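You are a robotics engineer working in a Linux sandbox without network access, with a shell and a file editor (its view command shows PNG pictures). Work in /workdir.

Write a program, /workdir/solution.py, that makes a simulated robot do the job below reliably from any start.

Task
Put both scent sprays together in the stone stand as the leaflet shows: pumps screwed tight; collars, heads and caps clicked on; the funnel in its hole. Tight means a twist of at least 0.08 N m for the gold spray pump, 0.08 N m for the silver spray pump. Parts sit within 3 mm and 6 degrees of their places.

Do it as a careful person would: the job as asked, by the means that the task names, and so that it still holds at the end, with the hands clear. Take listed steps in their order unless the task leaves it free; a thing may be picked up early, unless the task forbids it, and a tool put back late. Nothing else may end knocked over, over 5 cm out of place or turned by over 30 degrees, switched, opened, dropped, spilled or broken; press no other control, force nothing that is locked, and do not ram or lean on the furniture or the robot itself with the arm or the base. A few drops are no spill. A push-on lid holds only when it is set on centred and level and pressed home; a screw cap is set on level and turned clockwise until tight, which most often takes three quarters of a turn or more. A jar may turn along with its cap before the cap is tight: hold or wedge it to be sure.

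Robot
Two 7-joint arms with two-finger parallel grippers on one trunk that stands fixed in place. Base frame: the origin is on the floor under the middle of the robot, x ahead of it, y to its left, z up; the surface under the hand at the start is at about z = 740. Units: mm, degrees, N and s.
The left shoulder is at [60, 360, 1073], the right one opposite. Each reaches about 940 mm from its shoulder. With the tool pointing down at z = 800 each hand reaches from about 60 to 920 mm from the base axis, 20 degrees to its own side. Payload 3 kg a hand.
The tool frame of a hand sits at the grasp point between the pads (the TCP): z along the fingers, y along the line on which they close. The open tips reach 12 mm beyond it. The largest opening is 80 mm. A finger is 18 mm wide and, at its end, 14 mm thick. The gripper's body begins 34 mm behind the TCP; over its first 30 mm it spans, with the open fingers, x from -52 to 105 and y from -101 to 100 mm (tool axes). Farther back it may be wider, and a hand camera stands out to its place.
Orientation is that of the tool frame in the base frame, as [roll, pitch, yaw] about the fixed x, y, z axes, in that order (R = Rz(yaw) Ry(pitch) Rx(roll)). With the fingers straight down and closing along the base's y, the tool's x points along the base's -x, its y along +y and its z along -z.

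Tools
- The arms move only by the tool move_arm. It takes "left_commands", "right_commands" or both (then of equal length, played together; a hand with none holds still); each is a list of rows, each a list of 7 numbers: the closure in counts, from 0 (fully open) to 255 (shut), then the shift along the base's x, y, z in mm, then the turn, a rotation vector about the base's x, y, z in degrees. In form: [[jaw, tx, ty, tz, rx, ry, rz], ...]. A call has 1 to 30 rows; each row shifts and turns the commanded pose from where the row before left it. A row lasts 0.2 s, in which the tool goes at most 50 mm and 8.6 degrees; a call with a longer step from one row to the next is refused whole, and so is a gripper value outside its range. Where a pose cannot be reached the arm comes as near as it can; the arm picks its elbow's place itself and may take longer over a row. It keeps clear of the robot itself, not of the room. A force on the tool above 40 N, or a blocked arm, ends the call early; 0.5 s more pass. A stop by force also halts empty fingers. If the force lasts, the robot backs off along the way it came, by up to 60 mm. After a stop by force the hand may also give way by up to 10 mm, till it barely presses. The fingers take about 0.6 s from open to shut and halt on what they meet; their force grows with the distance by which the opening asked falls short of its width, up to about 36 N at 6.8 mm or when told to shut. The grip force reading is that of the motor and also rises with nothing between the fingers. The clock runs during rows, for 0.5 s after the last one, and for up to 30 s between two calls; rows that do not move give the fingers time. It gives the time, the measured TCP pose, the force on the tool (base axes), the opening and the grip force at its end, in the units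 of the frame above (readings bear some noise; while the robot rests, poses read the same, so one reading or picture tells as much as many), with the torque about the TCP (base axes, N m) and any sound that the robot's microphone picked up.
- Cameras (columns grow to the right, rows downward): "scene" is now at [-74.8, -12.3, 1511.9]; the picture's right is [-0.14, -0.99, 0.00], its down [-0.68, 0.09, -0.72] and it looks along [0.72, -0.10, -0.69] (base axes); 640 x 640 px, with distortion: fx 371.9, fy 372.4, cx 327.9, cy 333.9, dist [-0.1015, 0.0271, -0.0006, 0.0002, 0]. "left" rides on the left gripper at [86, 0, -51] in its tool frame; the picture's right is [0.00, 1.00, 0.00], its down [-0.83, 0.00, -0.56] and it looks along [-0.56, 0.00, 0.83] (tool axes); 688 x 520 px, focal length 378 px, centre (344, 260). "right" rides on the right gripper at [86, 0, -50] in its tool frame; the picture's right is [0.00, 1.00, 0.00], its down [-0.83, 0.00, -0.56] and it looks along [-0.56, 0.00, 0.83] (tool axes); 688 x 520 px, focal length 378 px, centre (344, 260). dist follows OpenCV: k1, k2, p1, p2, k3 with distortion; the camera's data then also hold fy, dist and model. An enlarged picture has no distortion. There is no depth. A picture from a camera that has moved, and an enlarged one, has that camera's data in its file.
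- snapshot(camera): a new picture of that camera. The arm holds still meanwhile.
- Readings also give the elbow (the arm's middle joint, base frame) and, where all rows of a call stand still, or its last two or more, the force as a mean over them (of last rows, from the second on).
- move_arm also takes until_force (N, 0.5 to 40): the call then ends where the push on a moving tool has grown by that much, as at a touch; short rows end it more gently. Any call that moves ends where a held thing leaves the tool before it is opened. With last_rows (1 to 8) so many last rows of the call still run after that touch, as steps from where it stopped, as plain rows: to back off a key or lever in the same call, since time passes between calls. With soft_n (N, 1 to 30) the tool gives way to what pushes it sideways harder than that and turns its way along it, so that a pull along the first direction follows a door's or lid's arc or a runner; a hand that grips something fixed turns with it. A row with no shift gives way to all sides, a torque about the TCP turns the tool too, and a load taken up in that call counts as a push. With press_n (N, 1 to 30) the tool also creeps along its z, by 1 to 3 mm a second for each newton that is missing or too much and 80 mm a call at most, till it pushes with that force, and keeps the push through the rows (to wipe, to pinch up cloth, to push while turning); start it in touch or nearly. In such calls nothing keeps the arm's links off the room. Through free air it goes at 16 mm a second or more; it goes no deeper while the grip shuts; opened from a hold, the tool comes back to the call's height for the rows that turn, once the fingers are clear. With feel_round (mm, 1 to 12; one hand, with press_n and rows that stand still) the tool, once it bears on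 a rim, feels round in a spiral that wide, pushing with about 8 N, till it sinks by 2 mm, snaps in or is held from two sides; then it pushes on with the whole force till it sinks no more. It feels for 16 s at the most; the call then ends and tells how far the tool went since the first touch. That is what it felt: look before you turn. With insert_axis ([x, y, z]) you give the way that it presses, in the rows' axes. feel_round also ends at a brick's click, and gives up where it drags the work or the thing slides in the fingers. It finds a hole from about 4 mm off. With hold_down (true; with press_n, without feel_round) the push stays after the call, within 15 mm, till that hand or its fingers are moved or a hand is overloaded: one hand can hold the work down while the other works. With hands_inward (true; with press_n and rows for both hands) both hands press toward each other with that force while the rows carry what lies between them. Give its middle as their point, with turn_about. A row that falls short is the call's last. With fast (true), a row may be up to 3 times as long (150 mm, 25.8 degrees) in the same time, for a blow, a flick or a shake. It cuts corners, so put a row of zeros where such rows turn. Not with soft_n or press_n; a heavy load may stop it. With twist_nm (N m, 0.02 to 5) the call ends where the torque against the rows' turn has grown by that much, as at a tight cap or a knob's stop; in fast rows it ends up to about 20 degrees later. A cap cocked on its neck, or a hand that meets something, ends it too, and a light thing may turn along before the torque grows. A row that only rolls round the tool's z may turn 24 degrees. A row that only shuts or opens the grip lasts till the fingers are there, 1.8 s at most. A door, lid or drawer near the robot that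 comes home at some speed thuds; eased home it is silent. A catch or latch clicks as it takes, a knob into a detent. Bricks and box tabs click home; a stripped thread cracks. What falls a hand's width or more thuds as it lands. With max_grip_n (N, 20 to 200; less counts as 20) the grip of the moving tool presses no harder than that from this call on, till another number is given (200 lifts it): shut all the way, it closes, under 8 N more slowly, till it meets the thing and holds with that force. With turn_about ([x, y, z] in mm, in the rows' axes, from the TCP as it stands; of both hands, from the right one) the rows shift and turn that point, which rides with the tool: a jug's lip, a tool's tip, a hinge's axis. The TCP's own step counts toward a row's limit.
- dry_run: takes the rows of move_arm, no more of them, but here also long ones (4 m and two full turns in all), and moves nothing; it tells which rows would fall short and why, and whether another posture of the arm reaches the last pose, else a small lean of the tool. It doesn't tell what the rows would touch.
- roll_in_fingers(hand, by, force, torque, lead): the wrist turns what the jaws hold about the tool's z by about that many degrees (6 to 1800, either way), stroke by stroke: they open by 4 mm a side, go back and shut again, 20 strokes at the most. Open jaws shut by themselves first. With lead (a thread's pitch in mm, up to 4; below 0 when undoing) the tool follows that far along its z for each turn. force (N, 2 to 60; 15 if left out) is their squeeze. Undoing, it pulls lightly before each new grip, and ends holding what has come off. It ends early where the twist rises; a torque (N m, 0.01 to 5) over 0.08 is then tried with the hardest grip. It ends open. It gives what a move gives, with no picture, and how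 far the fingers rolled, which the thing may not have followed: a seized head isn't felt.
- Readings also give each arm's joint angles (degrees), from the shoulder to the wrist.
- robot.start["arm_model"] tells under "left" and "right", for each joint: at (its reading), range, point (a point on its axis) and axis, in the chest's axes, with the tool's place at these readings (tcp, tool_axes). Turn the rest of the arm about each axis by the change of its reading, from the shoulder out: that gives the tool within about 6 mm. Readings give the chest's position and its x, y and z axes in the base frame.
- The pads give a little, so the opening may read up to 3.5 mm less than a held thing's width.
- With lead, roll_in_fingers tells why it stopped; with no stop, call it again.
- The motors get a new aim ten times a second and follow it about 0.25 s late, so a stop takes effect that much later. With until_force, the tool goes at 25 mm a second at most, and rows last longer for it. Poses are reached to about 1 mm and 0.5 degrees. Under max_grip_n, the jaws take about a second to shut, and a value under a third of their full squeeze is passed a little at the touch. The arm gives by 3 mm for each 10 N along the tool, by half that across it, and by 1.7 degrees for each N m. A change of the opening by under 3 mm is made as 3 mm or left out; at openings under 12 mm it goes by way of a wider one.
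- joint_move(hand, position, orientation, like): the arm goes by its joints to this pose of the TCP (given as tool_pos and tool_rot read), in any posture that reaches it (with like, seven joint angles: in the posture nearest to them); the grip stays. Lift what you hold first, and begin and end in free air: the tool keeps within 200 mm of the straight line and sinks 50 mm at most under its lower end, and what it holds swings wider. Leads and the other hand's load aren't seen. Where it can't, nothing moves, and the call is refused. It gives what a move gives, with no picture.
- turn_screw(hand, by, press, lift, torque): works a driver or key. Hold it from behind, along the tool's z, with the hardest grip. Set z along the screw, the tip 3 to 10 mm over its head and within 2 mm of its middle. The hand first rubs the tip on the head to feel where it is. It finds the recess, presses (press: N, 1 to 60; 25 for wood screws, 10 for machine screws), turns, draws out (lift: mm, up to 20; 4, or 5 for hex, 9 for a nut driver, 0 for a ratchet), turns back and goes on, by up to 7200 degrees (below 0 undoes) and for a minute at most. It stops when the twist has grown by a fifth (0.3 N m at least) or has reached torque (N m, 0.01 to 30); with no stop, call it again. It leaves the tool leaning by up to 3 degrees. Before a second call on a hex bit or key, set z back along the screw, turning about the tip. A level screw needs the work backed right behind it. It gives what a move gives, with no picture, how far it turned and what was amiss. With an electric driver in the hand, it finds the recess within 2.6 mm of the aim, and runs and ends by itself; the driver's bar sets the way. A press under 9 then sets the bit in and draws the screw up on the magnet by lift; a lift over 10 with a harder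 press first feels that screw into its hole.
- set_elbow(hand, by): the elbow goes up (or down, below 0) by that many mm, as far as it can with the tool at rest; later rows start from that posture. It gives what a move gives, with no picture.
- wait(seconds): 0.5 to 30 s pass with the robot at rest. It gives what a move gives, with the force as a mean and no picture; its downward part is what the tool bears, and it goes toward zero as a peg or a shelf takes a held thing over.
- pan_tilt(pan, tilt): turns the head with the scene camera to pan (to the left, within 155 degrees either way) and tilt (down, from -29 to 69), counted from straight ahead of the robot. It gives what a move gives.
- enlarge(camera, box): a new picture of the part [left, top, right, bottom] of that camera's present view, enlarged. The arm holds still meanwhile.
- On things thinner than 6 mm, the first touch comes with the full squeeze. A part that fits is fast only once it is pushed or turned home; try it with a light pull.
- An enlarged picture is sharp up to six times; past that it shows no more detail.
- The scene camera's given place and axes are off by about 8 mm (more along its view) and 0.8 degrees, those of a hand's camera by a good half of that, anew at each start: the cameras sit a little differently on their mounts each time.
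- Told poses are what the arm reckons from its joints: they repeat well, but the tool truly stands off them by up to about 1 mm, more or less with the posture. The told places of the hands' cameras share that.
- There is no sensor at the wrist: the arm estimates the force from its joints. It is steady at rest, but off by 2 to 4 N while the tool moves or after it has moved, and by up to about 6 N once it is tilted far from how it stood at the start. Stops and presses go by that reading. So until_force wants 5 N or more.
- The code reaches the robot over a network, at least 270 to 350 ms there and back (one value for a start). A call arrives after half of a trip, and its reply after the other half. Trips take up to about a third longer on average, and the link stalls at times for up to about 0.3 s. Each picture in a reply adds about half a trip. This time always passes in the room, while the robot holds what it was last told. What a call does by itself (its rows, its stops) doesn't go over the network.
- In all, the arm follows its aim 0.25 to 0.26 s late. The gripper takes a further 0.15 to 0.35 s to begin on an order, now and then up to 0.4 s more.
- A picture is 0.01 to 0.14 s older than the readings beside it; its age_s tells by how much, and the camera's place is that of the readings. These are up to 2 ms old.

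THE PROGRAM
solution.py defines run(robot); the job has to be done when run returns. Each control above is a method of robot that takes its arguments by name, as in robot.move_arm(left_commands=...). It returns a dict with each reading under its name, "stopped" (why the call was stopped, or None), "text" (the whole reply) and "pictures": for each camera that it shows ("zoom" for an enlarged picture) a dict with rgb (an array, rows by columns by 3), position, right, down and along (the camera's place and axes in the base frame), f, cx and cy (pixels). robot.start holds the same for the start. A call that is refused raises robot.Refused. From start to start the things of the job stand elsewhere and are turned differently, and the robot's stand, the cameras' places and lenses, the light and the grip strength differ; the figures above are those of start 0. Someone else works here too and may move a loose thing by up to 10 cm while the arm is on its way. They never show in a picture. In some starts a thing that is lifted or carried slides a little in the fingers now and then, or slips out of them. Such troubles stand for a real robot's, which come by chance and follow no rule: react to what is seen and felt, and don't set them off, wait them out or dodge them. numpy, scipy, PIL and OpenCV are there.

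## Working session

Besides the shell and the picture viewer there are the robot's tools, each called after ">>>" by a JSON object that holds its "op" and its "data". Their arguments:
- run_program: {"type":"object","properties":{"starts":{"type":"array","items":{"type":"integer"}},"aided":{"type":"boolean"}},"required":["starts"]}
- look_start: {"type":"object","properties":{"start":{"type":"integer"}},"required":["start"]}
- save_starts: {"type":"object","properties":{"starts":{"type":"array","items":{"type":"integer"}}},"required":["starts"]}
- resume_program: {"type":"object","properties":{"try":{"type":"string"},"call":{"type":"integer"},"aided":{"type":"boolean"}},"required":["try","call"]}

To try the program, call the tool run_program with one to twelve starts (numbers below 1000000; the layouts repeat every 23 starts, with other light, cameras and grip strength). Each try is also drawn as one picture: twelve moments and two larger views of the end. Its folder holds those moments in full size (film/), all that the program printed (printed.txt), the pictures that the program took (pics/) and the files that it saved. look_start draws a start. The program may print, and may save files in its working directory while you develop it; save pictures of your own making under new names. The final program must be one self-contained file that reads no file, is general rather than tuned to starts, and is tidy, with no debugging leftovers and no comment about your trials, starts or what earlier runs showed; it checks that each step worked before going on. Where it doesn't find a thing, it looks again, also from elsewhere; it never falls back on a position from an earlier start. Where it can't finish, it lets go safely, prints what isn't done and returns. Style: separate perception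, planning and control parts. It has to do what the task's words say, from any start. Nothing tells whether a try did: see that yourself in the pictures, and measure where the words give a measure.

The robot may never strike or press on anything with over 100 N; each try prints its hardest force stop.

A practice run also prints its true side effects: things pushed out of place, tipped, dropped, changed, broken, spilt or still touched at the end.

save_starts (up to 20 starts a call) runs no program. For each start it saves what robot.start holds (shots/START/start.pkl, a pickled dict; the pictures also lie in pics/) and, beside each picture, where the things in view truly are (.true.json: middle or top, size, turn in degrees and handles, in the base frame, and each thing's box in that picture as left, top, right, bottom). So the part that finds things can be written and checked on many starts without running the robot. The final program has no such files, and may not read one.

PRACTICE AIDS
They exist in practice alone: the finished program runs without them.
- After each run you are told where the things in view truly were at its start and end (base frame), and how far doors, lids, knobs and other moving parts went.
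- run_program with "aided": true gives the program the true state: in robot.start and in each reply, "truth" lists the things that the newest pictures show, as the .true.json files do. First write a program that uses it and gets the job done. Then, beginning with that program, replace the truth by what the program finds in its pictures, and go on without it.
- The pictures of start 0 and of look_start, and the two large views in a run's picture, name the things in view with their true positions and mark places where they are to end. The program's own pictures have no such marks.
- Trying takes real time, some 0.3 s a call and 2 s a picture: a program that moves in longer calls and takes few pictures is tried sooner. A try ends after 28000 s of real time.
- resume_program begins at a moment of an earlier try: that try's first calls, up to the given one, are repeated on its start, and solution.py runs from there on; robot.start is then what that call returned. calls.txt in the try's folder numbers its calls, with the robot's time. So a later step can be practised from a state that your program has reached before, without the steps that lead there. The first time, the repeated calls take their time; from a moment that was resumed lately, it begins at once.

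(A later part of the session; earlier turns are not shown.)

```bash
cd /workdir && cat src/50_job.py
```

```text
# =============================================================================
# 5. The job
# =============================================================================

TIGHT = 0.2     # N m: well over the 0.08 that is asked for
PITCH = 2.0
LOOKOUTS = np.array([[540, 190, 1040, 0, 8], [430, 150, 1040, 0, -8], [660, 330, 1040, -10, 0],
                     [520, 380, 1000, 20, -5], [620, 40, 1040, -40, 0], [400, 60, 1000, -50, -15],
                     [640, 420, 960, -70, 10]], float)


class Job:
    def __init__(self, robot):
        self.world = World()
        self.arms = [Arm(robot, side) for side in ("left", "right")]
        self.cameras = {arm: Camera(arm, self.world) for arm in self.arms}
        self.planner = Planner(self.world, self.arms)
        self.setbacks = dict.fromkeys(self.world.parts, 0)      # since each part was last searched for
        self.aim = None     # the arm at work and the pose that it is going for

    # ---- getting about

    def travel(self, arm, goal):
        """Takes a hand over the goal, and as far down to it as is free. The other hand makes way."""
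        for other in self.arms:
            if other is not arm:
                self.park(other)
        self.fly(arm, goal)

    def park(self, arm):
        if math.dist(arm.spec[:3], arm.reach.rest[:3]) > 20:
            self.fly(arm, arm.reach.rest)
        if arm.twisted:
            arm.untangle()

    def fly(self, arm, goal):
        part = self.held_by(arm)
        load = apply(part.offset, part.shape.corners) if part else None
        way = self.planner.route(arm, arm.spec, goal, part, load)
        if not arm.can_follow(way):
            arm.untangle()
            way = self.planner.route(arm, arm.spec, goal, part, load)
        if way[0][2] > arm.spec[2] + 3:
            arm.rise(way[0][2] - arm.spec[2], 15)
        if not part:
            arm.jaw = 0
        arm.move(way[1])

    def held_by(self, arm):
        return next((part for part in self.world.parts if part.carrier is arm), None)

    # ---- looking

    def prepare(self):
        """Calibrates both cameras on their fingers and takes a first look."""
        for arm, camera in self.cameras.items():
            for lookout in LOOKOUTS[1:4]:
                if camera.calibrate():
                    break
                arm.move(arm.reach.on_side(lookout))
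            camera.overview()

    def survey(self):
        """Looks over the table, from one place after another, till nothing is missing."""
        lost = [item.last_pose for item in self.world.items if not item.known and item.last_pose is not None]
        views = [(arm, arm.reach.on_side(lookout)) for lookout in LOOKOUTS for arm in self.arms]
        self.world.glimpses.clear()
        if lost:
            views.sort(key=lambda view: math.dist(view[1][:2] + (60, 0), lost[0][:2, 3]))
        for arm, lookout in views:
            if all(item.known for item in self.world.items):
                return
            if not any(self.held_by(other) for other in self.arms if other is not arm):
                try:
                    self.travel(arm, lookout)
                except (Setback, arm.robot.Refused) as trouble:
                    print(trouble)
                self.cameras[arm].scan(self.cameras[arm].overview())

    def look_for(self, arm, item):
        """Finds a thing anew from where the hand is, and looks again till it keeps its place."""
        camera = self.cameras[arm]
        for again in range(4):
            if again or not item.in_heap:
                item.lose()
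                camera.scan(camera.view())
            if not item.known:
                break
            for _ in range(2):
                moved = camera.track(item)
                if moved is not None and moved < 1.5:
                    return
        raise Setback(f"the {item.name} isn't where it was")

    def inspect(self, arm, part):
        """Looks whether a part is on its seat, and how high."""
        camera = self.cameras[arm]
        view = camera.view_of_seat(part)
        camera.track_seat(part, view)
        if not camera.measure_seated(part, view) or not part.is_on_seat():
            part.lose()
            self.world.stand.lose()
            raise Setback("it isn't on its seat")

    def examine(self, arm, part):
        if part.carrier is part.base:
            self.inspect(arm, part)
        else:
            self.look_for(arm, part)

    def look_from_above(self, part):
        arm, lookout, _ = self.planner.lookouts_at((*part.hub[:2], part.top + 50))
        self.travel(arm, lookout)
        self.examine(arm, part)

    def search_for(self, part):
        """Looks for a part in heaps, closely and from two sides, then on its seat, where its colour may not show."""
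        places = hiding_places(self.world, part)[:4]
        part.lose()
        for point in places:
            arm, *lookouts = self.planner.lookouts_at(point + 90 * UP)
            views = []
            for lookout in lookouts:
                self.travel(arm, lookout)
                views.append(self.cameras[arm].view_of([point], 70))
            self.cameras[arm].sort_out(views, part.colour, point)
            if part.known:
                return
        if part.last_pose is None or math.dist(part.last_pose[:2, 3], part.goal[:2, 3]) > 80:
            raise Setback("it isn't found")
        part.put(part.goal, part.base)
        self.look_from_above(part)

    # ---- the steps for one part

    def approach(self, part, aims):
        """Takes a hand over a part and looks at it, till the plan fits what is seen. Gives that plan, or None."""
        for _ in range(4):
            move = self.planner.plan(part, aims)
            if move is None:
                return None
            self.aim = move.arm, move.start
            self.travel(move.arm, raised(move.start, part.top + 45 - move.start[2]))
            expected = move.grip_pose(part)
            self.examine(move.arm, part)
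            change = difference(move.grip_pose(part), expected)
            if np.linalg.norm(change[:3]) < 6 and np.abs(change[3:]).max() < 5:
                return move
        raise Setback("it keeps lying otherwise than planned")

    def take(self, part, move):
        """Grips a part as planned."""
        arm, camera, seated = move.arm, self.cameras[move.arm], part.carrier is part.base
        arm.open_to(move.grip.width + Planner.SPREAD)
        arm.move(raised(move.grip_pose(part), part.top + 22 - move.grip_pose(part)[2]), step=20)
        for _ in range(3):
            touched = arm.feel_to(move.grip_pose(part))
            if touched and arm.spec[2] > move.grip_pose(part)[2] + 2:
                raise Setback("the fingers met something on the way down")
            if not seated and camera.can_see(part) and camera.track(part) is None:
                part.lose()
                raise Setback("it isn't between the fingers")
            miss = move.grip_pose(part) - arm.spec
            if np.linalg.norm(miss[:3]) < 1.2 or touched:
                break
        arm.open_to(0)
        narrowest = 0.6 * move.grip.width if move.aim == "away" else move.grip.width - 4
        if not narrowest < arm.opening < move.grip.width + 1.5:
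            part.lose()
            raise Setback(f"the fingers shut to {arm.opening} mm, not on the part")
        place = part.pose.copy()
        place[:3, 3] -= arm.pose[:3, 1] * ((part.hub - arm.pose[:3, 3]) @ arm.pose[:3, 1])
        part.put(place, arm)
        arm.sounds.clear()

    def deliver(self, arm, part):
        """Carries a held part over its seat, if this hand can put it there. Gives the hand's yaw, or None."""
        camera = self.cameras[arm]
        for _ in range(3):
            move = self.planner.plan(part, ["seat"]) if part.base.known else None
            if move is None:
                return None
            self.travel(arm, raised(move.end, part.kind.free + 14))
            self.aim = arm, move.end
            view, goal, offset = camera.view(), part.goal, part.offset
            if camera.track(self.world.stand, view) is None:
                self.world.stand.lose()
                self.survey()
            elif not camera.measure_held(part, camera.view_of(apply(part.pose, part.shape.corners), 14)):
                return None
            elif (math.dist(goal[:3, 3], part.goal[:3, 3]) < 5 and math.dist(offset[:3, 3], part.offset[:3, 3]) < 3
                  and np.linalg.norm(turn_between(offset, part.offset)) < 5):
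                return move.end[3] + move.grip.spin
        return None

    def line_up(self, arm, part, yaw, height, tolerance):
        """Holds a part over its seat, correcting by pictures that show both."""
        camera, touches = self.cameras[arm], 0
        for _ in range(5):
            spec = Grip.of_held(part, arm.opening).specs(facing_near(part.kind, part.goal, yaw))[0]
            if arm.feel_to(raised(spec, height)):
                arm.rise(4)
                touches += 1
            if touches == 2:
                raise Setback("it catches on something on the way down")
            view = camera.view_of_seat(part)
            # Once a pump's tube is in the flacon, a picture tells little of how it leans.
            half_hidden = part.kind.fastening == "screw" and part.off_seat()[1] < part.kind.free
            if not (half_hidden and camera.measure_held(part, view, 1) or camera.measure_held(part, view)):
                raise Setback("it can't be made out between the fingers")
            if not camera.track_seat(part, view.with_moved(part)):
                arm.rise(max(part.kind.free + 14 - part.off_seat()[1], 1))
                part.base.lose()
                self.world.stand.lose()
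                raise Setback("its seat isn't where it was")
            beside, above, lean = part.off_seat()
            if beside < tolerance and abs(above - height) < 1.5 and lean < 1.5:
                return

    def insert(self, arm, part, yaw):
        """Lowers a part onto its seat and clicks it on, if it is of that kind."""
        kind = part.kind
        for _ in range(4):
            if part.off_seat()[1] > kind.free > kind.entry:
                self.line_up(arm, part, yaw, kind.free + 4, 1.0)
            self.line_up(arm, part, yaw, kind.entry + 3, 0.45)
            arm.lower(part.off_seat()[1] + 1.5, 1.5)
            self.push_home(arm, part)
            # What is part way on may be wedged: pulling it back could lift the flacon out.
            if arm.heard("snap") or part.is_engaged():
                return
            arm.rise((kind.free if kind.fastening == "screw" else kind.entry) + 4 - part.off_seat()[1], 4)
        raise Setback("it doesn't go in")

    def push_home(self, arm, part):
        """Pushes a held part lightly and feels round, as long as it sinks. Once it is in, it may be clicked on."""
        if part.off_seat()[1] > part.kind.loose:
            arm.press(8, rows=5)
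        before = np.inf
        while part.kind.loose < part.off_seat()[1] < before - 1:
            before = part.off_seat()[1]
            arm.press(10, feel_round=2.5)
        if part.kind.fastening == "click" and part.off_seat()[1] < part.kind.loose:
            for force in (18, 24, 30):
                arm.press(force)
                if arm.heard("snap") or not part.is_engaged():
                    break
            arm.press(2, rows=5)

    def tighten(self, arm, part):
        """Screws a part down. Tells whether it is tight.

        The twist reading is rough, so a stop counts only near where the thread should end.
        """
        if part.locked:     # it stuck too high before: it is cocked on the neck
            arm.screw(-240, -PITCH, TIGHT)
        left, stops = 360 * (part.off_seat()[1] / PITCH + 0.5), 0
        for _ in range(14):
            rolled, stopped = arm.screw(round(max(left - 150, 90)), PITCH if left > 240 else 0.2, TIGHT)
            left -= rolled
            stops += stopped and left < 450
            if stops >= (3 if left > 0 else 2) or left < -450:    # a weak grip only slips at the thread's end
                return True
        return False

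    def let_go(self, arm, part, base=None):
        """Opens the fingers and lifts the hand off. Shutting them then tells whether the part clung to one."""
        part.put(part.pose, base)
        width, lift = arm.opening + Planner.LET_GO + 1, max(part.top + 20 - arm.pose[2, 3], 10)
        for wider in (0, 4, 8):
            arm.open_to(width + wider)
            arm.rise(lift, 8)
            arm.open_to(0)
            if arm.opening < 5:
                break
            arm.lower(lift, 3)
        arm.open_to(width)

    def set_down(self, arm, part, spec=None):
        """Puts a held part down at a free place."""
        if spec is None:
            self.survey()
            move = self.planner.plan(part, ["stopover"]) if part.base.known else None
            places = self.planner.relief(part).free_places(1) or [part.hub[:2]]
            spec = move.end if move else arm.spec + (*(places[0] - part.hub[:2]), 0, 0, 0)
        self.travel(arm, spec)
        arm.lower(part.bottom - TABLE + 1.5, 3)
        self.let_go(arm, part)

    def move_aside(self, part):
        move = self.approach(part, ASIDE)
        if move is None:
            raise Setback("there is no room for the hand")
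        self.take(part, move)
        self.set_down(move.arm, part, move.end)

    def make_room(self, part):
        """For a part that can't be gripped: moves its neighbour aside, or draws it out with the fingertips."""
        neighbour = self.planner.hindrance(part)
        if neighbour:
            return self.move_aside(neighbour)
        move = self.planner.drag(part)
        if move is None:
            raise Setback("there is no room for the hand")
        arm = move.arm
        self.aim = arm, move.start
        self.travel(arm, raised(move.start, 30))
        arm.open_to(0)
        arm.lower(arm.spec[2] - move.start[2] + 4, 4)
        part.lose()
        arm.move(arm.spec + move.end - move.start, step=5)
        arm.rise(30)

    def advance(self, part):
        """Takes a part one move nearer to being fastened on its seat."""
        if not part.base.known:
            raise Setback("its seat isn't found")
        if not part.known or part.carrier is None and self.setbacks[part] >= 2:
            self.setbacks[part] = 0
            return self.search_for(part)
        move = self.approach(part, ANYWHERE)
        if move is None:        # it may have been misjudged from afar
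            self.look_from_above(part)
            move = self.approach(part, ANYWHERE)
        if move is None:
            return self.make_room(part)
        arm, was_seated = move.arm, part.carrier is part.base
        self.take(part, move)
        if move.aim != "seat":
            return self.set_down(arm, part, move.end)
        if was_seated:
            self.push_home(arm, part)
            part.locked = part.kind.fastening != "screw" or self.tighten(arm, part)
        else:
            yaw = self.deliver(arm, part)
            if yaw is None:
                return self.set_down(arm, part)
            self.insert(arm, part, yaw)
            part.locked = part.kind.fastening == "rest" or arm.heard("snap")
        self.let_go(arm, part, part.base)
        self.inspect(arm, part)
        _, above, lean = part.off_seat()
        if part.locked and above < part.kind.home and lean < 4:
            part.fastened, part.offset = True, pose(part.seat)

    def recover(self):
        """Gets both hands empty, both arms into a good posture, and looks for what is missing."""
        for arm in self.arms:
            part = self.held_by(arm)
            if part:
                arm.open_to(0)
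                if arm.opening < 5:
                    part.lose()
                elif part.base.known and part.is_on_seat():
                    self.let_go(arm, part, part.base)
                else:
                    self.set_down(arm, part)
            elif arm.jaw == 255:
                arm.open_to(arm.opening + Planner.SPREAD)
            if arm.twisted:
                self.park(arm)
        self.survey()

    def attempt(self, step, *arguments):
        """Runs a step and tells whether it went well. If not, the pose that was being tried is shunned."""
        self.aim = None
        try:
            step(*arguments)
            return True
        except Exception as trouble:    # whatever went wrong, the hands have to be emptied safely next
            print(*[item.name + ":" for item in arguments if isinstance(item, Item)], trouble)
            if self.aim:
                self.planner.shunned[self.aim[0]].append(self.aim[1])
            return False

    def undone(self):
        return [part for part in self.world.parts if not (part.fastened and part.known)]

    def clear_the_way(self):
        """Fetches out the parts that the growing sprays would shut in."""
        for part in self.planner.boxed_in():
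            any(self.attempt(self.recover) and part.known and self.attempt(self.move_aside, part) for _ in range(3))

    def run(self):
        for step in (self.prepare, self.recover, self.clear_the_way):
            self.attempt(step)
        tries = dict.fromkeys(self.world.parts, 0)
        while max(tries.values()) < 14:
            ready = self.attempt(self.recover)
            if not self.undone():
                break
            part = self.undone()[0]
            tries[part] += 1
            if ready and not self.attempt(self.advance, part):
                self.setbacks[part] += 1
        any(self.attempt(self.recover) for _ in range(3))
        for arm in self.arms:
            self.attempt(self.park, arm)
        undone = [part.name for part in self.undone()]
        print("Not done: " + ", ".join(undone) if undone else "Both sprays are put together.")


def run(robot):
    Job(robot).run()
```

```bash
cd /workdir && python3 build.py trace.py && cat dev/trace.py | head -120 && cat tmp/verify.py && cat build.py
```

```text
# ---- dev tracing
import pickle, time, traceback, builtins, sys
_log=open('log.txt','w'); np.set_printoptions(precision=2,suppress=True,linewidth=200)
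def log(*a): builtins.print(*a,file=_log,flush=True)
def print(*a):
    builtins.print(*a); log('PRINT',*a); e=sys.exc_info()[1]
    if e is not None and not isinstance(e,Setback): log(traceback.format_exc()); builtins.print('UNEXPECTED',type(e))
_NM={'gold spray pump':'gold pump','silver spray pump':'silver pump','gold spray head':'gold head','silver spray head':'silver head','red flacon cap':'red cap','blue flacon cap':'blue cap','little funnel':'funnel','scent spray leaflet':'leaflet'}
class Proxy:
    def __init__(s,r): s.r=r; s.start=r.start; s.Refused=r.Refused; s.n=0; s.truth={}; s.t=0
    def __getattr__(s,name):
        def f(**k):
            r=getattr(s.r,name)(**k); s.n+=1
            for t in r.get('truth') or []: s.truth[_NM.get(t['name'],t['name'])]=t
            if name=='dry_run':
                if 'every row is in reach' not in r: log('  dry_run FAIL',r['text'][:110].replace('\n',' '))
            elif 'time' in r and name not in('snapshot','enlarge'):
                s.t=r['time']; h=[h for h in('left','right') if h+'_commands' in k or k.get('hand')==h][0]; rows=k.get(h+'_commands'); 
                std=('tool_pos','tool_rot','contact_force','moment','gripper_width','grip_force','joint angles','elbow','mean force','chest position','chest axes','pan, tilt','time','text','pictures','truth','stopped',' hand)','stops so far',"tool's z of")
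                log(f"  [{r['time']:.0f}] {name[:4]} {h[0]}",f"{len(rows)}x j{rows[-1][0]} {np.sum(rows,0)[1:].round(1).tolist()}" if rows else '',{a:b for a,b in k.items() if 'commands' not in a and a not in('insert_axis','hand')} or '',f"-> {r[h+'_tool_pos']} F{r[h+'_contact_force']} w{r[h+'_gripper_width']} q{[round(q) for q in r[h+'_joint angles']]}",'STOP '+str(r['stopped']).replace('the force on the tool changed by as much as was asked','UF').split('hand):')[-1].split('; the commanded')[0] if r['stopped'] else '',{a:b for a,b in r.items() if not a.endswith(std)} or '')
            return r
        return f
_views=[]; _job=None
def _pp(P): return f"{P[:3,3].round(1).tolist()} lean {lean_of(P):.1f} hd {heading(P[:3,2]) if 20<lean_of(P)<160 else heading(P[:3,0]):.1f}"
def _tr(n):
    t=_job.arms[0].robot.truth.get(n); return f"T{t['centre'][:2]} {t['foot_top_z']} tilt{t['tilt']}" if t else ''
def _wrap(cls,name,show):
    old=getattr(cls,name) if cls else globals()[name]
    def f(*a,**k):
        t=time.process_time(); r=old(*a,**k); dt=time.process_time()-t
        try: m=show(r,*a,**k)
        except Exception as e: m=f'{name} showerr {e!r}'
        if m: log(m,f'({dt:.1f}s)' if dt>1 else '')
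        return r
    if cls: setattr(cls,name,f)
    else: globals()[name]=f
def _announce(name):
    old=getattr(Job,name)
    def f(s,*a,**k):
        log('==',name,*[x.name if isinstance(x,Item) else x.side if isinstance(x,Arm) else round(x,1) if isinstance(x,(int,float)) else '' for x in a]); return old(s,*a,**k)
    setattr(Job,name,f)
for _n in('approach','deliver','line_up','tighten','set_down','inspect','look_from_above','search_for','make_room'): _announce(_n)
def _keep(v,c,*a,**k):
    v.n=len(_views); W=c.world
    _views.append(dict(jpg=cv2.imencode('.jpg',v.rgb,[1,95])[1],f=v.focal,c=v.centre+.5,cam=v.camera,tint=v.table_tint,tool=c.arm.pose,opening=c.arm.opening,side=c.arm.side,t=c.arm.robot.t,
        world={i.name:(i.pose,getattr(i.carrier,'name',None) or getattr(i.carrier,'side',None)) for i in W.known()},truth=dict(c.arm.robot.truth),fits=[]))
_wrap(Camera,'view',_keep)
_last=[0]
_es=edge_score
def edge_score(view,shape,place,tolerance=.3):
    s=_es(view,shape,place,tolerance); _last.append(s); return s
def _best(): m=max(_last[-2:]); return f'v{len(_views)-1} s{m:.2f}'
def _fit(n,P): _views[-1]['fits'].append((n,P))
def _rec(r,world,view,items,spot):
    if r[1]: _fit(r[1].name,r[2])
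    return f" recog v{len(_views)-1} {[i.name for i in items]} a{spot.area:.0f} -> {r[0]:.2f} "+(f"{r[1].name} {_pp(r[2])} {_tr(r[1].name)}" if r[1] else '')
_wrap(None,'recognise',_rec)
def _any(r,views,item,point):
    _fit(item.name,r[1]); _views[-2]['fits'].append((item.name,r[1]))
    return f" any v{len(_views)-1} {item.name} at {point.round(0)} -> {r[0]:.2f} {_pp(r[1])} hub {apply(r[1],item.kind.hub*UP).round(0)} {_tr(item.name)}"
_wrap(None,'any_stance',_any)
_wrap(None,'camera_mount',lambda r,w,*a:f"calib {r[1]:.2f} {r[0][:3,3]-w.camera[:3,3]} {turn_between(w.camera,r[0])}")
_wrap(None,'find_leaflet',lambda r,*a:f"leaflet {r[0]:.2f} {_pp(r[1])} {_tr('leaflet')}")
_wrap(Camera,'is_gone',lambda r,c,v,i:f" GONE {i.name} v{v.n}" if r else None)
def _trk(r,c,i,*a):
    _fit(i.name,i.pose); return f" track {i.name} {_best()} moved {r if r is None else round(r,2)} {_pp(i.pose)} {_tr(i.name)}"
_wrap(Camera,'track',_trk)
def _sea(r,c,i,*a):
    for o in c.world.with_riders(c.world.stand):
        if o is not i: _fit(o.name,o.pose)
    return f" seat {_best()} {np.round(_last[-4:],2)} {r} goal {i.goal[:3,3]} miss {(i.pose-i.goal)[:3,3]} lean {lean_of(i.pose):.1f}"
_wrap(Camera,'track_seat',_sea)
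def _hld(r,c,i,*a):
    _fit(i.name,i.pose); g=Grip.of_held(i,0); return f" held {i.name} {_best()} {r} o{g.origin} slant {g.slant:.1f} spin {g.spin:.1f} {_tr(i.name)}"
_wrap(Camera,'measure_held',_hld)
def _std(r,c,i,*a):
    if r: _fit(i.name,i.pose)
    return f" seated {i.name} {_best()} {r} {np.round(i.off_seat(),2) if r else ''} {_tr(i.name)}"
_wrap(Camera,'measure_seated',_std)
_wrap(Job,'take',lambda r,j,p,m:f" taken o{p.offset[:3,3]}")
_wrap(Planner,'plan',lambda m,pl,p,*a,**k:f"plan {p.name}: "+(f"{m.arm.side} {m.aim} slant {m.grip.slant:.1f} o{m.grip.origin} c{m.grip.cost:.1f} start {None if m.start is None else m.start.round(1)} end {None if m.end is None else m.end.round(1)}" if m else 'NONE'))
_wrap(Planner,'boxed_in',lambda r,*a:'== boxed_in '+str([p.name for p in r]))
_wrap(Arm,'screw',lambda r,a,*k:"   roll yaws "+str([(t['yaw'],t['foot_top_z']) for n,t in a.robot.truth.items() if 'pump' in n]))
def main(job): job.run()
def run(robot):
    global _job
    t=time.time()
    try: _job=Job(Proxy(robot)); main(_job)
    except BaseException: log(traceback.format_exc()); builtins.print(traceback.format_exc()[-300:])
    finally:
        log('END real',round(time.time()-t),'cpu',round(time.process_time()),'calls',_job.arms[0].robot.n,'views',len(_views)); pickle.dump(_views,open('views.pkl','wb'))
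import glob,re,sys
for d in sorted(glob.glob(f'/workdir/runs/{int(sys.argv[1]):03d}_*')):
    L=open(d+'/log.txt').read().split('\n'); out=[]; cur=None; snap=''; rolls=[]
    for l in L:
        m=re.match(r'== approach (.*\w)',l)
        if m and m.group(1)!=cur: cur=m.group(1)
        if l.startswith(' taken'): snap=''; rolls=[]
        if "'heard'" in l:
            h=re.search(r"'heard': ([^}]*)",l).group(1); f=re.search(r"press_n': (\d+)",l)
            snap+=('S' if 'snap' in h else '?'+h[:14])+(f.group(1) if f else '')
        if 'roll ' in l and 'fingers rolled' in l:
            rolls.append(re.search(r"fingers rolled': (-?\d+)",l).group(1)+('T' if 'torque asked' in l else 't' if 'STOP' in l else ''))
        m=re.match(r' seated (\w+ ?\w*) v\d+ s([\d.]+) (\w+) \[ *([-\d.]+) +([-\d.]+) +([-\d.]+)',l)
        if m and (snap or rolls or 'pump' not in m.group(1)):
            n=m.group(1).split(); out.append(f"{n[0][0]}{n[-1][:3]} {snap}{'/'.join(rolls)} {float(m.group(5)):.1f}"); snap=''; rolls=[]
    print(d[-7:],' | '.join(out))
import glob,sys
src=''.join(open(f).read() for f in sorted(glob.glob('/workdir/src/*.py')))
open('/workdir/lib.py','w').write(src)
extra=''.join(open('/workdir/dev/'+f).read() for f in sys.argv[1:])
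open('/workdir/solution.py','w').write(src+extra)
```

```bash
cd /workdir && cat src/00_head.py src/15_things.py src/25_find.py
```

```text
"""Puts two scent sprays together in their stone stand, as the leaflet shows.

The file has five parts:
  1. Shapes      what the things and the hand look like
  2. Perception  finds things in pictures by fitting these shapes to edges
  3. Planning    chooses arm, grip and way so that nothing is hit
  4. Control     moves the arms
  5. The job     the steps of the leaflet, each of them checked

Lengths are in mm and angles in degrees. A pose is a 4 x 4 matrix.
"""
import copy
import functools
import itertools
import math
from dataclasses import dataclass

import cv2
import numpy as np
from numpy.linalg import inv as inverse
from scipy.spatial import ConvexHull
from scipy.spatial.transform import Rotation


TABLE, TALLEST = 740.0, 111.0
WORK_AREA = np.array([[260.0, -660.0], [1060.0, 660.0]])


@dataclass(frozen=True)
class Kind:
    """What is known beforehand of a kind of thing."""
    shape: Shape
    hub: float              # height of the middle of its coloured bulk
    step: float             # how finely to search for it
    leans: tuple = (0,)     # how its axis can lean when it rests on a flat top
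    period: float = 0       # the turn about its axis after which it looks the same; 0 if round
    zones: tuple = ()       # (from, to, width): where along its axis it can be gripped
    free: float = 0         # over its seat by this much, it is clear of everything
    entry: float = 0        # over its seat by this much, it may catch on a rim
    loose: float = 0        # over its seat by this much at most, it has gone in
    home: float = 2.8       # over its seat by this much at most, as seen, it is all the way down
    landing: float = 0      # over its seat by this much, it is let go
    fastening: str = "rest"

    @property
    def turn_step(self):
        """How finely to search for the way it is turned."""
        return math.degrees(2.2 * self.step / np.linalg.norm(self.shape.corners - (0, 0, self.hub), axis=1).max())


KINDS = {
    "leaflet": Kind(LEAFLET, 130, 8, period=360),
    "stand": Kind(STAND, 20, 4, period=360),
    "rack": Kind(RACK, 35, 5, period=180),
    "flacon": Kind(FLACON, 34, 2.5, (0, 90), 90, ((24, 58, 34),), free=18, entry=18, loose=2),
    "pump": Kind(PUMP, 57, 1.8, (90,), 0, ((50, 63, 21),),
                 free=60, entry=20, loose=8.5, landing=4, fastening="screw"),
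    "collar": Kind(COLLAR, 7, 1.5, (0, 107, 180), 0, ((4, 15, 27.3), (0, 4, 34)),
                   free=24, entry=15, loose=4, fastening="click"),
    "head": Kind(HEAD, 9, 1.0, (0, 90, 180), 0, ((0, 15, 14),), free=8, entry=7, loose=6.7, fastening="click"),
    "cap": Kind(CAP, 21, 2.0, (0, 90, 180), 0, ((3, 35, 34),),
                free=30, entry=11, loose=7, home=4.5, fastening="click"),
    "funnel": Kind(FUNNEL, 31, 1.5, (67, 180), 0, ((28, 36, 30),), free=15, entry=15, loose=2),
}


def resting(kind, xy, level, yaw, lean):
    """The pose of a thing that rests on a level with its hub over xy."""
    rotation = turn([0, 0, yaw]) @ turn([0, lean, 0])
    hub = rotation[:, 2] * kind.hub
    return pose((xy[0] - hub[0], xy[1] - hub[1], level - (kind.shape.corners @ rotation[2]).min()), rotation)


class Thing:
    """Something in the room. Its pose is kept relative to what carries it, if anything does."""

    def __init__(self, shape, carrier=None, offset=None):
        self.shape, self.carrier, self.offset = shape, carrier, offset

    @property
    def known(self):
        return self.offset is not None and (self.carrier is None or self.carrier.known)

    @property
    def pose(self):
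        return self.offset if self.carrier is None else self.carrier.pose @ self.offset

    def put(self, place, carrier=None):
        self.carrier = carrier
        self.offset = place if carrier is None else inverse(carrier.pose) @ place

    def contains(self, point):
        return any(piece.distance(apply(inverse(self.pose), point)) < 0 for piece in self.shape.pieces)

    def rides_on(self, other):
        return self.carrier is not None and (self.carrier is other or self.carrier.rides_on(other))


class Item(Thing):
    """A thing of the job. A part has a seat: a position on its base."""

    def __init__(self, name, colour, base=None, seat=None):
        self.name, self.colour, self.kind = name, colour, KINDS[name.split()[-1]]
        super().__init__(self.kind.shape)
        self.base, self.seat = base, seat
        self.last_pose = None
        self.in_heap = False    # it lies on or against others, where one look doesn't find it
        self.locked = False     # it was heard to snap or felt to be tight, or needs neither
        self.fastened = False   # and was then seen in its place

    @property
    def hub(self):
        return apply(self.pose, (0, 0, self.kind.hub))

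    @property
    def top(self):
        return apply(self.pose, self.shape.corners)[:, 2].max()

    @property
    def bottom(self):
        return apply(self.pose, self.shape.corners)[:, 2].min()

    @property
    def goal(self):
        return self.base.pose @ pose(self.seat)

    def off_seat(self):
        """How far it is beside its seat, how far above it, and how much it leans."""
        miss = self.pose[:3, 3] - self.goal[:3, 3]
        return math.hypot(*miss[:2]), miss[2], lean_of(self.pose)

    def is_engaged(self):
        """Whether it is lower than the rims on which it could have caught."""
        return self.off_seat()[1] < self.kind.entry - 2

    def is_on_seat(self):
        """Whether it has gone into or onto its seat, fastened or not."""
        beside, above, lean = self.off_seat()
        return (self.is_engaged() or above < self.kind.loose) and above > -3 and beside < 2.5 and lean < 12

    def found_at(self, place):
        self.put(place)
        if self.base and self.base.known and self.is_on_seat():
            self.put(place, self.base)
        else:
            self.locked = self.fastened = False

    def lose(self):
        if self.known:
            self.last_pose = self.pose
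        self.carrier, self.offset, self.in_heap = None, None, False


class World:
    """The things on the table. The parts are listed in the order of the leaflet's steps."""

    def __init__(self):
        self.leaflet, self.rack, self.stand = Item("leaflet", None), Item("rack", "gold"), Item("stone stand", "grey")
        pink = Item("pink flacon", "red", self.stand, (POCKET_PLACES[0], 0, POCKET_FLOOR))
        blue = Item("blue flacon", "blue", self.stand, (POCKET_PLACES[1], 0, POCKET_FLOOR))
        self.parts = [pink, blue]
        for kind, height in (("pump", 13.6), ("collar", 62), ("head", 79)):
            self.parts += [Item("gold " + kind, "gold", pink, (0, 0, height)),
                           Item("silver " + kind, "grey", blue, (0, 0, height))]
        self.parts += [Item("red cap", "red", pink, (0, 0, 66)), Item("blue cap", "blue", blue, (0, 0, 66)),
                       Item("funnel", "grey", self.stand, (HOLE_PLACE, 0, STAND_HEIGHT - SPOUT))]
        self.items = [self.leaflet, self.rack, self.stand] + self.parts
        self.glimpses = []      # patches in which nothing was made out: (colour, eye, a point on the line of sight)

    def known(self):
        return [item for item in self.items if item.known]

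    def loose(self):
        return [part for part in self.parts if part.known and part.carrier is None]

    def with_riders(self, item):
        return [item] + [other for other in self.items if other.rides_on(item)]

    def whole(self, item):
        """The shape of a thing together with all that sits on it."""
        members = [(item.shape, pose())]
        for rider in self.with_riders(item)[1:]:
            place = rider.offset if rider.carrier is item else rider.carrier.offset @ rider.offset
            members.append((rider.shape, place))
        return joined(members, max(item.kind.step / 1.6, 1.5)) if members[1:] else item.shape


def colour_masks(view):
    """For each colour of the job's things, where it shows."""
    redness, yellowness = np.moveaxis(view.tint(), -1, 0)
    masks = {"gold": (yellowness > 0.22) & (redness < 0.45),
             "red": (redness > 0.25) & (yellowness < 0),
             "blue": (yellowness < -0.26) & (redness < 0.1)}
    fringe = cv2.dilate((masks["red"] | masks["blue"]).astype(np.uint8), np.ones((7, 7))) > 0
    masks["grey"] = (yellowness < -0.05) & (np.abs(redness + 0.03) < 0.1) & ~fringe
    return masks


@dataclass
class Spot:
    """A patch of one colour that no known thing explains."""
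    mask: np.ndarray
    pixel: np.ndarray   # the middle of its bulk
    point: np.ndarray   # about where that is in the room
    area: float         # in square mm


def spots_in(world, view, colour):
    """The patches of a colour that lie wholly in a picture, largest first."""
    bearers = [item for item in (world.stand, world.rack) if item.colour != colour]
    mask = colour_masks(view)[colour] & view.in_work_area() & view.without(*bearers).uncovered(3)
    _, labels, stats, centres = cv2.connectedComponentsWithStats(mask.astype(np.uint8))
    spots = []
    for label in 1 + np.argsort(-stats[1:, cv2.CC_STAT_AREA])[:20]:
        scale = view.scale_at(view.on_level(centres[label], TABLE + 10))
        area = stats[label, cv2.CC_STAT_AREA] / scale ** 2
        if area > 35 and view.contains(np.cumsum(stats[label, :4].reshape(2, 2), axis=0), 0).all():
            patch = labels == label
            width = round(scale * max(2 * math.sqrt(area), 18)) | 1
            bulk = cv2.blur(patch.astype(np.float32), (width, width), borderType=cv2.BORDER_CONSTANT)
            pixel = np.argwhere(bulk > 0.97 * bulk.max()).mean(axis=0)[::-1]
            spots.append(Spot(patch, pixel, view.on_level(pixel, TABLE + 10), area))
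    return spots


def may_be(item, spot):
    """Whether a spot is of a size that this thing can show."""
    return 0.1 < spot.area / item.shape.radius ** 2 < 4.5 or item.kind is KINDS["pump"] and 80 < spot.area < 900


def stances(world, view, item, spot):
    """The ways in which a thing may rest where a spot shows, each as a list of poses."""
    kind = item.kind
    supports = [(None, TABLE, lean) for lean in kind.leans]
    for support, top in ((world.stand, TABLE + STAND_HEIGHT), (world.rack, TABLE + RACK_HEIGHT)):
        if item.base and support.known:
            supports += [(support, top, lean) for lean in kind.leans]
            supports += [(support, top - SPOUT, 0)] * (kind is KINDS["funnel"])
    for support, level, lean in supports:
        height = apply(resting(kind, (0, 0), level, 0, lean), (0, 0, kind.hub))[2]
        x, y, _ = view.on_level(spot.pixel, height)
        if support and support.shape.pieces[0].distance(apply(inverse(support.pose), (x, y, TABLE + 10))) > 6:
            continue
        period = kind.period if lean % 180 == 0 else 360
        count = max(1, math.ceil(period / kind.turn_step))
        yield [resting(kind, (x, y), level, period * k / count, lean) for k in range(count)]


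def settled(view, shape, place, step):
    """Fits the pose of a thing that rests on something."""
    lying = 20 < lean_of(place) < 160
    axes = turn([0, 0, heading(place[:3, 2])]) if lying else np.eye(3)
    place = refined(view, shape, place, (3, 3, 0.1, 0.01, 0.01, 5), (1.6 * step, step), axes)
    return refined(view, shape, place, (2, 2, 0.3, 0.01, 1.0 if lying else 0.01, 3), (0.6 * step, 0.5, 0.35), axes)


def followed(view, shape, place, step, reach, turning):
    """Fits anew a resting thing that may be up to 'reach' off: (score, pose).

    Its height is left some play, as the hand may truly be higher or lower than it reads.
    """
    lying = 20 < lean_of(place) < 160
    axes = turn([0, 0, heading(place[:3, 2])]) if lying else np.eye(3)
    spread, reaches = (2, 2, 0.8, 0.01, 1.0 if lying else 0.01, turning), (2 * step, step + 0.2, 0.5, 0.3, 0.3)
    shifts = grid(spaced(reach, step), spaced(reach, step), [0]) @ view.camera[:3, :3].T
    rough = best_shift(view, shape, place, shifts, step)[1]
    return best_of(view, shape, [refined(view, shape, place, spread, reaches, axes, (start - place)[:3, 3])
                                 for start in (place, rough)])


def on_axis(view, part):
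    """Fits a part over its seat. One picture tells its height only if it is taken to be on the seat's axis."""
    step, axes = part.kind.step / 2, turn([0, 0, heading(view.eye - part.goal[:3, 3])])
    shifts = (grid([0], spaced(2, step), spaced(part.kind.entry, step)) + part.kind.entry / 2 * UP) @ axes.T
    places = [refined(view, part.shape, start, (0.001, 1, 3, 2, 0.05, 1), (3 * step, step, 0.5, 0.3, 0.3), axes)
              for start in (part.goal, best_shift(view, part.shape, part.goal, shifts, step)[1])]
    return best_of(view, part.shape, places)


def sight_score(view, shape, place):
    """The edge score, lowered if much of the shape is hidden."""
    return edge_score(view, shape, place) * math.sqrt(min(view.share_shown(shape, place) / 0.7, 1))


def share_coloured(view, item, place):
    """How much of a thing's outline is filled with its colour."""
    outline = view.silhouette(item.shape, place)
    return (colour_masks(view)[item.colour] & outline).sum() / (outline.sum() + 1)


def likeness(view, shape, place, spot):
    """How well a pose explains both the edges and a patch of colour, from 0 to 1, and how many edges it has."""
    explained = (view.silhouette(shape, place, 2) & spot.mask).sum() / spot.mask.sum()
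    return sight_score(view, shape, place) * explained, len(view.edges(shape, place)[0])


def recognise(world, view, items, spot):
    """Which of these things a spot shows and how it lies: (likeness, thing, pose)."""
    found, sight = [(0.0, None, None)], spot.point - view.eye
    for item in items:
        step, shape, results = item.kind.step, world.whole(item), []
        options = list(stances(world, view, item, spot))
        if item.last_pose is not None and (view.silhouette(shape, item.last_pose) & spot.mask).any():
            options.append([item.last_pose])
        # The spot may be the thing's top alone, which shows farther off than the thing is.
        reach, nearer = 4 + 0.25 * item.shape.radius, 5 * min(math.hypot(*sight[:2]) / -sight[2], 2)
        wide = grid(spaced(reach + nearer, step) - nearer, spaced(reach, step), [0]) @ turn([0, 0, -heading(sight)])
        for poses, shifts in itertools.product(options, (step * grid((-1, 0, 1), (-1, 0, 1), [0]), wide)):
            rough = sorted((best_shift(view, shape, place, shifts, step) for place in poses), key=lambda r: -r[0])
            places = [settled(view, shape, place, step) for _, place in rough[:2]]
            results += [(*likeness(view, shape, place, spot), place) for place in places]
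        if item.base and item.base.known and spot.mask[view.silhouette(shape, item.goal)].sum() > spot.mask.sum() / 2:
            place = on_axis(view, item)[1]
            score, shown = likeness(view, shape, place, spot)
            results.append((1.15 * score, 2 * shown, place))
        score, _, place = max(results, key=lambda r: (r[0] - 0.2) * r[1] ** 0.3)
        found.append((score, item, place))
    return max(found, key=lambda r: r[0])


def meeting_points(lines, fewest):
    """The points over the table at which some lines of sight (an eye and a point each) meet, the clearest first."""
    lines, found = np.reshape(lines, (-1, 2, 3)), []
    while len(lines):
        eyes, ways = lines[:, 0], lines[:, 1] - lines[:, 0]
        points = np.vstack([eyes + ways * (TABLE + z - eyes[:, 2:]) / ways[:, 2:] for z in np.arange(8, TALLEST, 4)])
        misses = np.linalg.norm(np.cross(points[:, None] - eyes, ways), axis=2) / np.linalg.norm(ways, axis=1)
        best = (np.exp(-(misses / 12) ** 2).sum(axis=1) - np.abs(points[:, 2] - TABLE - 20) / 400).argmax()
        meeting = misses[best] < 24
        found += [points[best]] * int(meeting.sum() >= fewest)
        lines = lines[~meeting]
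    return found


def hiding_places(world, part):
    """Where to look for a part: at unexplained patches of its colour and at other parts, near where it last was."""
    points = meeting_points([line for colour, *line in world.glimpses if colour == part.colour], 1)
    points += [other.hub for other in world.loose()]
    last = part.pose if part.known else part.last_pose
    if last is not None:
        points.sort(key=lambda point: math.dist(point, apply(last, part.kind.hub * UP)))
    return [point for k, point in enumerate(points) if all(math.dist(point, other) > 30 for other in points[:k])]


def any_stance(views, item, point):
    """Finds a thing near a point, however it is propped, from two pictures: (score, pose)."""
    kind, shape, step, rough = item.kind, item.shape, item.kind.step, []
    steepest = min(max(kind.leans) + 60, 180)
    across = grid(spaced(20, step), spaced(20, step), [0]) @ views[0].camera[:3, :3].T
    for lean in range(0, steepest + 1, 10):
        period = max(360 * math.sin(math.radians(lean)), kind.period)
        for yaw in np.linspace(0, 360, 1 + int(period / kind.turn_step), endpoint=False):
            rotation = turn([0, 0, yaw]) @ turn([0, lean, 0])
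            first, place = best_shift(views[0], shape, pose(point, rotation) @ pose(-kind.hub * UP), across, step)
            sight = apply(place, kind.hub * UP) - views[0].eye
            along = spaced(24, step)[:, None] * sight / np.linalg.norm(sight)
            second, place = best_shift(views[1], shape, place, along, step)
            rough.append((first + second, place))
    starts, found = [(1, place) for _, place in sorted(rough, key=lambda r: -r[0])[:10]], []
    if item.known:
        starts.append((1.2, item.pose))     # where it is believed to be counts a little more
    for weight, place in starts:
        sightings = [(view, shape, functools.partial(nudged, place)) for view in views]
        place = nudged(place, fit(sightings, 6 * [6], (2 * step, 1.5 * step, step, 0.6, 0.35)))
        possible = (lean_of(place) <= steepest and apply(place, shape.corners)[:, 2].min() > TABLE - 4
                    and max(share_coloured(view, item, place) for view in views) > 0.1)
        found.append((possible * weight * min(sight_score(view, shape, place) for view in views), place))
    return max(found, key=lambda r: r[0])


def find_leaflet(view):
    """The leaflet stands at the back of the table and faces the robot: (score, pose)."""
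    shifts = grid(spaced(160, 8), spaced(280, 8), [0])
    rough = [best_shift(view, LEAFLET, pose((930, y, TABLE), turn([0, 0, yaw])), shifts, 8)
             for y in (-100, 100) for yaw in spaced(24, 3)]
    places = [refined(view, LEAFLET, place, (10, 10, 0.5, 0.05, 0.05, 3), (12, 8, 5, 3))
              for _, place in sorted(rough, key=lambda r: -r[0])[:4]]
    return max(((edge_score(view, LEAFLET, place, 1.5), place) for place in places), key=lambda r: r[0])
```

```bash
cd /workdir && cat src/27_camera.py src/40_arm.py
```

```text
SURE = 0.36     # a fit with a score over this is believed


class Camera:
    """A hand's camera. What it finds goes into the world."""

    def __init__(self, arm, world):
        self.arm, self.world = arm, world
        self.lens = arm.robot.start["pictures"][arm.side]
        axes = Rotation.from_matrix(np.column_stack([self.lens[key] for key in ("right", "down", "along")]))
        self.mount = inverse(arm.pose) @ pose(self.lens["position"], axes.as_matrix())
        self.table_tint = (0, 0)

    def picture(self, points=None):
        """The whole picture, or the part of it that shows these points, enlarged."""
        if points is None:
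            return self.arm.robot.snapshot(camera=self.arm.side)["pictures"][self.arm.side]
        wide = View(self.lens, self.arm.pose @ self.mount)
        pixels = wide.project(points)
        size = wide.size * np.clip((np.ptp(pixels, axis=0) / wide.size).max(), 1 / 6, 0.9)
        corner = np.clip((pixels.min(axis=0) + pixels.max(axis=0) - size) / 2, 0, wide.size - size)
        box = [int(value) for value in (*corner, *(corner + size))]
        return self.arm.robot.enlarge(camera=self.arm.side, box=box)["pictures"]["zoom"]

    def view(self, points=None):
        covers = self.arm.hand() + self.world.known()
        return View(self.picture(points), self.arm.pose @ self.mount, covers, self.table_tint)

    def view_of(self, points, margin):
        corners = grid(*zip(np.min(points, axis=0) - margin, np.max(points, axis=0) + margin))
        return self.view((corners + np.mean(corners, axis=0) * 0.2) / 1.2)

    def view_of_seat(self, part):
        """A close view of a part together with its seat and the top of what bears that."""
        around = ring(36, STAND_HEIGHT - part.seat[2]) if part.base is self.world.stand else ring(24, 45 - part.seat[2])
        return self.view_of(np.vstack([apply(part.pose, part.shape.corners), apply(part.goal, around)]), 6)

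    def calibrate(self):
        """Learns from the open fingers where the camera truly sits. Tells whether that worked."""
        wide = View(self.picture(), self.mount)
        marks = finger_marks(self.arm.opening).points
        close_ups = [View(self.picture(apply(self.arm.pose, grid((-14, 14), (y - 14, y + 14), (-22, 14)))), self.mount)
                     for y in (marks[:, 1].min() + 17, marks[:, 1].max() - 17)]
        mount, score = camera_mount(wide, close_ups, self.arm.opening)
        if score > 0.55:
            self.mount = mount
        return score > 0.55

    def overview(self):
        """A look from high up, which also shows the table's colour and the leaflet."""
        view = self.view()
        if not self.world.leaflet.known:
            score, place = find_leaflet(view)
            if score > 0.55:
                self.world.leaflet.put(place)
                view.covers[self.world.leaflet] = place
        view.table_tint = (0, 0)
        self.table_tint = view.table_tint = np.median(view.tint()[view.in_work_area() & view.uncovered()], axis=0)
        return view

    def scan(self, view):
        """Forgets the things that a wide view shows to be gone, and looks for all that are missing."""
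        for item in self.world.known():
            if item.carrier is None and item.colour and self.is_gone(view, item):
                view = view.without(*self.world.with_riders(item))
                item.lose()
        for colour in ("red", "blue", "gold", "grey"):
            for spot in spots_in(self.world, view, colour)[:8]:
                items = [item for item in self.world.items
                         if item.colour == colour and item.offset is None and may_be(item, spot)]
                if items and self.identify(items, spot):
                    view.covers.update({item: item.pose for item in self.world.known()})
                else:
                    self.world.glimpses.append((colour, view.eye, spot.point))

    def is_gone(self, view, item):
        view = view.without(*self.world.with_riders(item))
        if view.share_shown(item.shape, item.pose, 3) < 0.75 or view.scale_at(item.hub) < 0.8:
            return False
        return share_coloured(view, item, item.pose) < 0.08 or edge_score(view, item.shape, item.pose, 2.5) < 0.25

    def can_see(self, item):
        view = View(self.lens, self.arm.pose @ self.mount, self.arm.hand() + self.world.known())
        return view.without(item).share_shown(item.shape, item.pose) > 0.25

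    def identify(self, items, spot):
        """Takes a close look at a spot and tells whether it is one of these things."""
        view = self.view_of([spot.point], 0.9 * max(item.shape.radius for item in items) + 28)
        spots = spots_in(self.world, view, items[0].colour)
        spots = [other for other in spots if math.dist(other.point, spot.point) < 25 and other.area > spot.area / 3]
        if not spots:
            return False
        score, item, place = recognise(self.world, view, items, spots[0])
        if score > SURE:
            item.found_at(place)
        return score > SURE

    def sort_out(self, views, colour, near):
        """Makes out the parts of a heap in two close views. Those in it may all have moved."""
        heap = [part for part in self.world.loose() if math.dist(part.hub, near) < 40]
        views = [view.without(*heap) for view in views]
        lines = [(view.eye, spot.point) for view in views for spot in spots_in(self.world, view, colour)]
        points = [point for point in meeting_points(lines, 2) if math.dist(point, near) < 60]
        point = min(points or [near], key=lambda point: math.dist(point, near))
        parts, made_out = heap + [part for part in self.world.parts if part.offset is None], []
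        for score, place, part in sorted(((*any_stance(views, part, point), part) for part in parts),
                                         key=lambda r: -r[0]):
            if score > SURE and not any(other.contains(apply(place, part.kind.hub * UP)) for other in made_out):
                part.found_at(place)
                part.in_heap = True
                made_out.append(part)

    def track(self, item, view=None):
        """Measures a resting thing anew. Gives how far it was off, or None if it isn't there."""
        shape, step = self.world.whole(item), item.kind.step
        view = (view or self.view_of(apply(item.pose, shape.corners), 12)).without(*self.world.with_riders(item))
        score, place = followed(view, shape, item.pose, step / 2, 4 * step, 4)
        if score < SURE:
            return None
        before = item.hub
        item.put(place, item.carrier)
        return math.dist(before, item.hub)

    def track_seat(self, part, view):
        """Measures a part's seat anew, in a close view. Tells whether it is still there."""
        stand = self.world.stand
        group = [item for item in self.world.with_riders(stand) if item is not part]
        # A flacon has play in its pocket, and what sits on it shows more clearly than its glass.
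        nearest = [stand] if part.base is stand else [item for item in group if item.carrier is part.base]
        found = False
        for shown, reach in ((group, 4), (nearest or [part.base], 1.2)):
            goal = part.goal
            shape = joined([(item.shape, inverse(goal) @ item.pose) for item in shown])
            level = goal if found else pose((TABLE - stand.pose[2, 3]) * UP) @ goal
            score, place = followed(view.without(*shown), shape, level, 0.4, reach, 0.5 if stand in shown else 0.01)
            if score > SURE:
                stand.put(place @ inverse(goal) @ stand.pose)
                view, found = view.with_moved(*group), True
        return found and max(score, edge_score(view.without(part.base), part.base.shape, part.base.pose, 0.8)) > SURE

    def measure_held(self, part, view, leeway=24):
        """Measures how a part lies between the fingers, where it may have slid, or turned by up to 'leeway'."""
        view, axes, step = view.without(part), self.arm.pose[:3, :3], part.kind.step / 2
        across = np.cross(part.hub - view.eye, axes[:, 1])
        shifts = spaced(10, step)[:, None] * across / np.linalg.norm(across)
        turned = [self.arm.pose @ pose(rotation=turn([0, angle, 0])) @ part.offset
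                  for angle in spaced(leeway, 100 * step / part.shape.radius)]
        rough = sorted(((*best_shift(view, part.shape, place, shifts, step), place) for place in turned),
                       key=lambda r: -r[0])
        spread, reaches = (2, 0.2, 2, 1.5, min(leeway / 2, 3), 0.3), (2 * step, step, step, 0.5, 0.3, 0.3)
        places = [refined(view, part.shape, place, spread, reaches, axes, (start - place)[:3, 3])
                  for _, start, place in [(0, part.pose, part.pose)] + rough[:5]]
        score, place = best_of(view, part.shape, places)
        if score > SURE:
            part.put(place, self.arm)
        return score > SURE

    def measure_seated(self, part, view):
        """Measures a part that should be on its seat, or on the way down to it."""
        score, place = on_axis(view.without(part), part)
        if score > SURE:
            part.put(place, part.base)
        return score > SURE


# =============================================================================
# 4. Control
# =============================================================================

class Setback(Exception):
    """A step didn't go as planned; the job goes on from what is seen next."""


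class Arm:
    """One arm with its gripper. Every move starts from the pose last read."""

    known, carrier = True, None

    def __init__(self, robot, side):
        self.robot, self.side, self.reach = robot, side, Reach(side)
        self.jaw, self.sounds = 0, []
        self.read(robot.start)

    def read(self, reply):
        axes = Rotation.from_euler("xyz", reply[self.side + "_tool_rot"], degrees=True).as_matrix()
        self.pose = pose(reply[self.side + "_tool_pos"], axes)
        self.opening, self.joints = reply[self.side + "_gripper_width"], reply[self.side + "_joint angles"]
        self.sounds.append(str(reply.get("heard", "")))
        return reply

    def rides_on(self, _):
        return False

    @property
    def spec(self):
        yaw = heading(self.pose[:3, 1]) - 90
        tilt = math.degrees(math.atan2(-self.pose[2, 0], -self.pose[2, 2]))
        return self.reach.unwound([*self.pose[:3, 3], yaw, tilt])

    def hand(self):
        return [Thing(FINGER, self, place) for place in finger_poses(self.opening)] + [Thing(PALM, self, pose())]

    def rows(self, specs, step, turn_step=7.0):
        rows, here, start = [], self.pose, self.spec
        for goal in specs:
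            count = math.ceil(max(math.dist(start[:3], goal[:3]) / step, math.dist(start[3:], goal[3:]) / turn_step, 1))
            for there in map(hand_pose, np.linspace(start, goal, count + 1)[1:]):
                rows.append([self.jaw, *(there - here)[:3, 3].tolist(), *turn_between(here, there).tolist()])
                here = there
            start = goal
        return rows

    def run(self, rows, **options):
        """Plays rows. Gives why they were stopped, or None."""
        for first in range(0, len(rows), 30):
            reply = self.read(self.robot.move_arm(**{self.side + "_commands": rows[first:first + 30]}, **options))
            if reply["stopped"]:
                if "left the tool" in reply["stopped"]:
                    raise Setback("it slipped out of the fingers")
                return reply["stopped"]
        return None

    def can_follow(self, specs, other=None):
        """Whether the hand gets to these poses, once the other one has made way."""
        own, aside = self.rows(specs, 400, 40), other.rows([other.reach.rest], 600, 90) if other else []
        commands = {self.side + "_commands": [[self.jaw] + 6 * [0]] * len(aside) + own}
        if other:
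            commands[other.side + "_commands"] = aside + [[other.jaw] + 6 * [0]] * len(own)
        return len(own + aside) <= 30 and "every row is in reach" in self.robot.dry_run(**commands)

    @property
    def twisted(self):
        """Whether the elbow has drifted far to one side, from where the shoulder can run into its stops."""
        return abs(self.joints[2]) > 40

    def untangle(self):
        """Rises and goes by the joints to the resting pose, with the elbow up."""
        if self.pose[2, 3] < REST[2] - 10:
            self.rise(REST[2] - self.pose[2, 3], 30)
        rest = self.reach.rest
        self.read(self.robot.joint_move(hand=self.side, position=rest[:3].tolist(),
                                        orientation=[180, 0, wrapped(180 + rest[3])], like=REST_JOINTS))

    def move(self, *specs, step=40.0):
        """Moves through free air."""
        specs = [self.reach.unwound(spec) for spec in specs]
        stopped = self.run(self.rows(specs, step))
        if stopped or math.dist(self.pose[:3, 3], specs[-1][:3]) > 6:
            raise Setback(f"the {self.side} hand didn't get there ({stopped or 'out of reach'})")

    def feel_to(self, spec, step=4.0):
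        """Moves slowly, as far as a touch. Tells whether there was one."""
        spec = self.reach.unwound(spec)
        if math.dist(spec[:3], self.spec[:3]) < 1.8:    # tiny moves come out about twice as long as asked
            spec[:3] = (spec[:3] + self.spec[:3]) / 2
        touched = self.run(self.rows([spec], step), until_force=7) is not None
        if not touched and math.dist(spec[:3], self.spec[:3]) > 6:
            raise Setback(f"the {self.side} hand doesn't reach that far")
        return touched

    def upward_rows(self, by, step):
        count = math.ceil(abs(by) / step)
        return [[self.jaw, 0, 0, by / count, 0, 0, 0] for _ in range(count)]

    def lower(self, by, step):
        """Goes straight down, as far as a touch, and the last stretch slowly."""
        slow = min(by, 9.0)
        self.run(self.upward_rows(slow - by, step) + self.upward_rows(-slow, 1.3), until_force=7)

    def rise(self, by, step=12.0):
        self.run(self.upward_rows(max(by, 0), step))

    def open_to(self, width):
        self.jaw = round(255 * min(max(1 - width / 80, 0), 1))
        self.run([[self.jaw, 0, 0, 0, 0, 0, 0]])

    def press(self, force, rows=8, **options):
        """Pushes straight down."""
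        return self.run([[self.jaw, 0, 0, 0, 0, 0, 0]] * rows, press_n=force, insert_axis=[0, 0, -1], **options)

    def screw(self, angle, lead, torque):
        """Turns what the fingers hold, clockwise from above. Gives how far, and whether the torque stopped it."""
        reply = self.read(self.robot.roll_in_fingers(hand=self.side, by=angle, force=20, torque=torque, lead=lead))
        self.jaw = round(255 * (1 - self.opening / 80))
        return reply.get("fingers rolled", 0), "torque asked" in str(reply["stopped"])

    def heard(self, sound):
        return any(sound in entry for entry in self.sounds)
```

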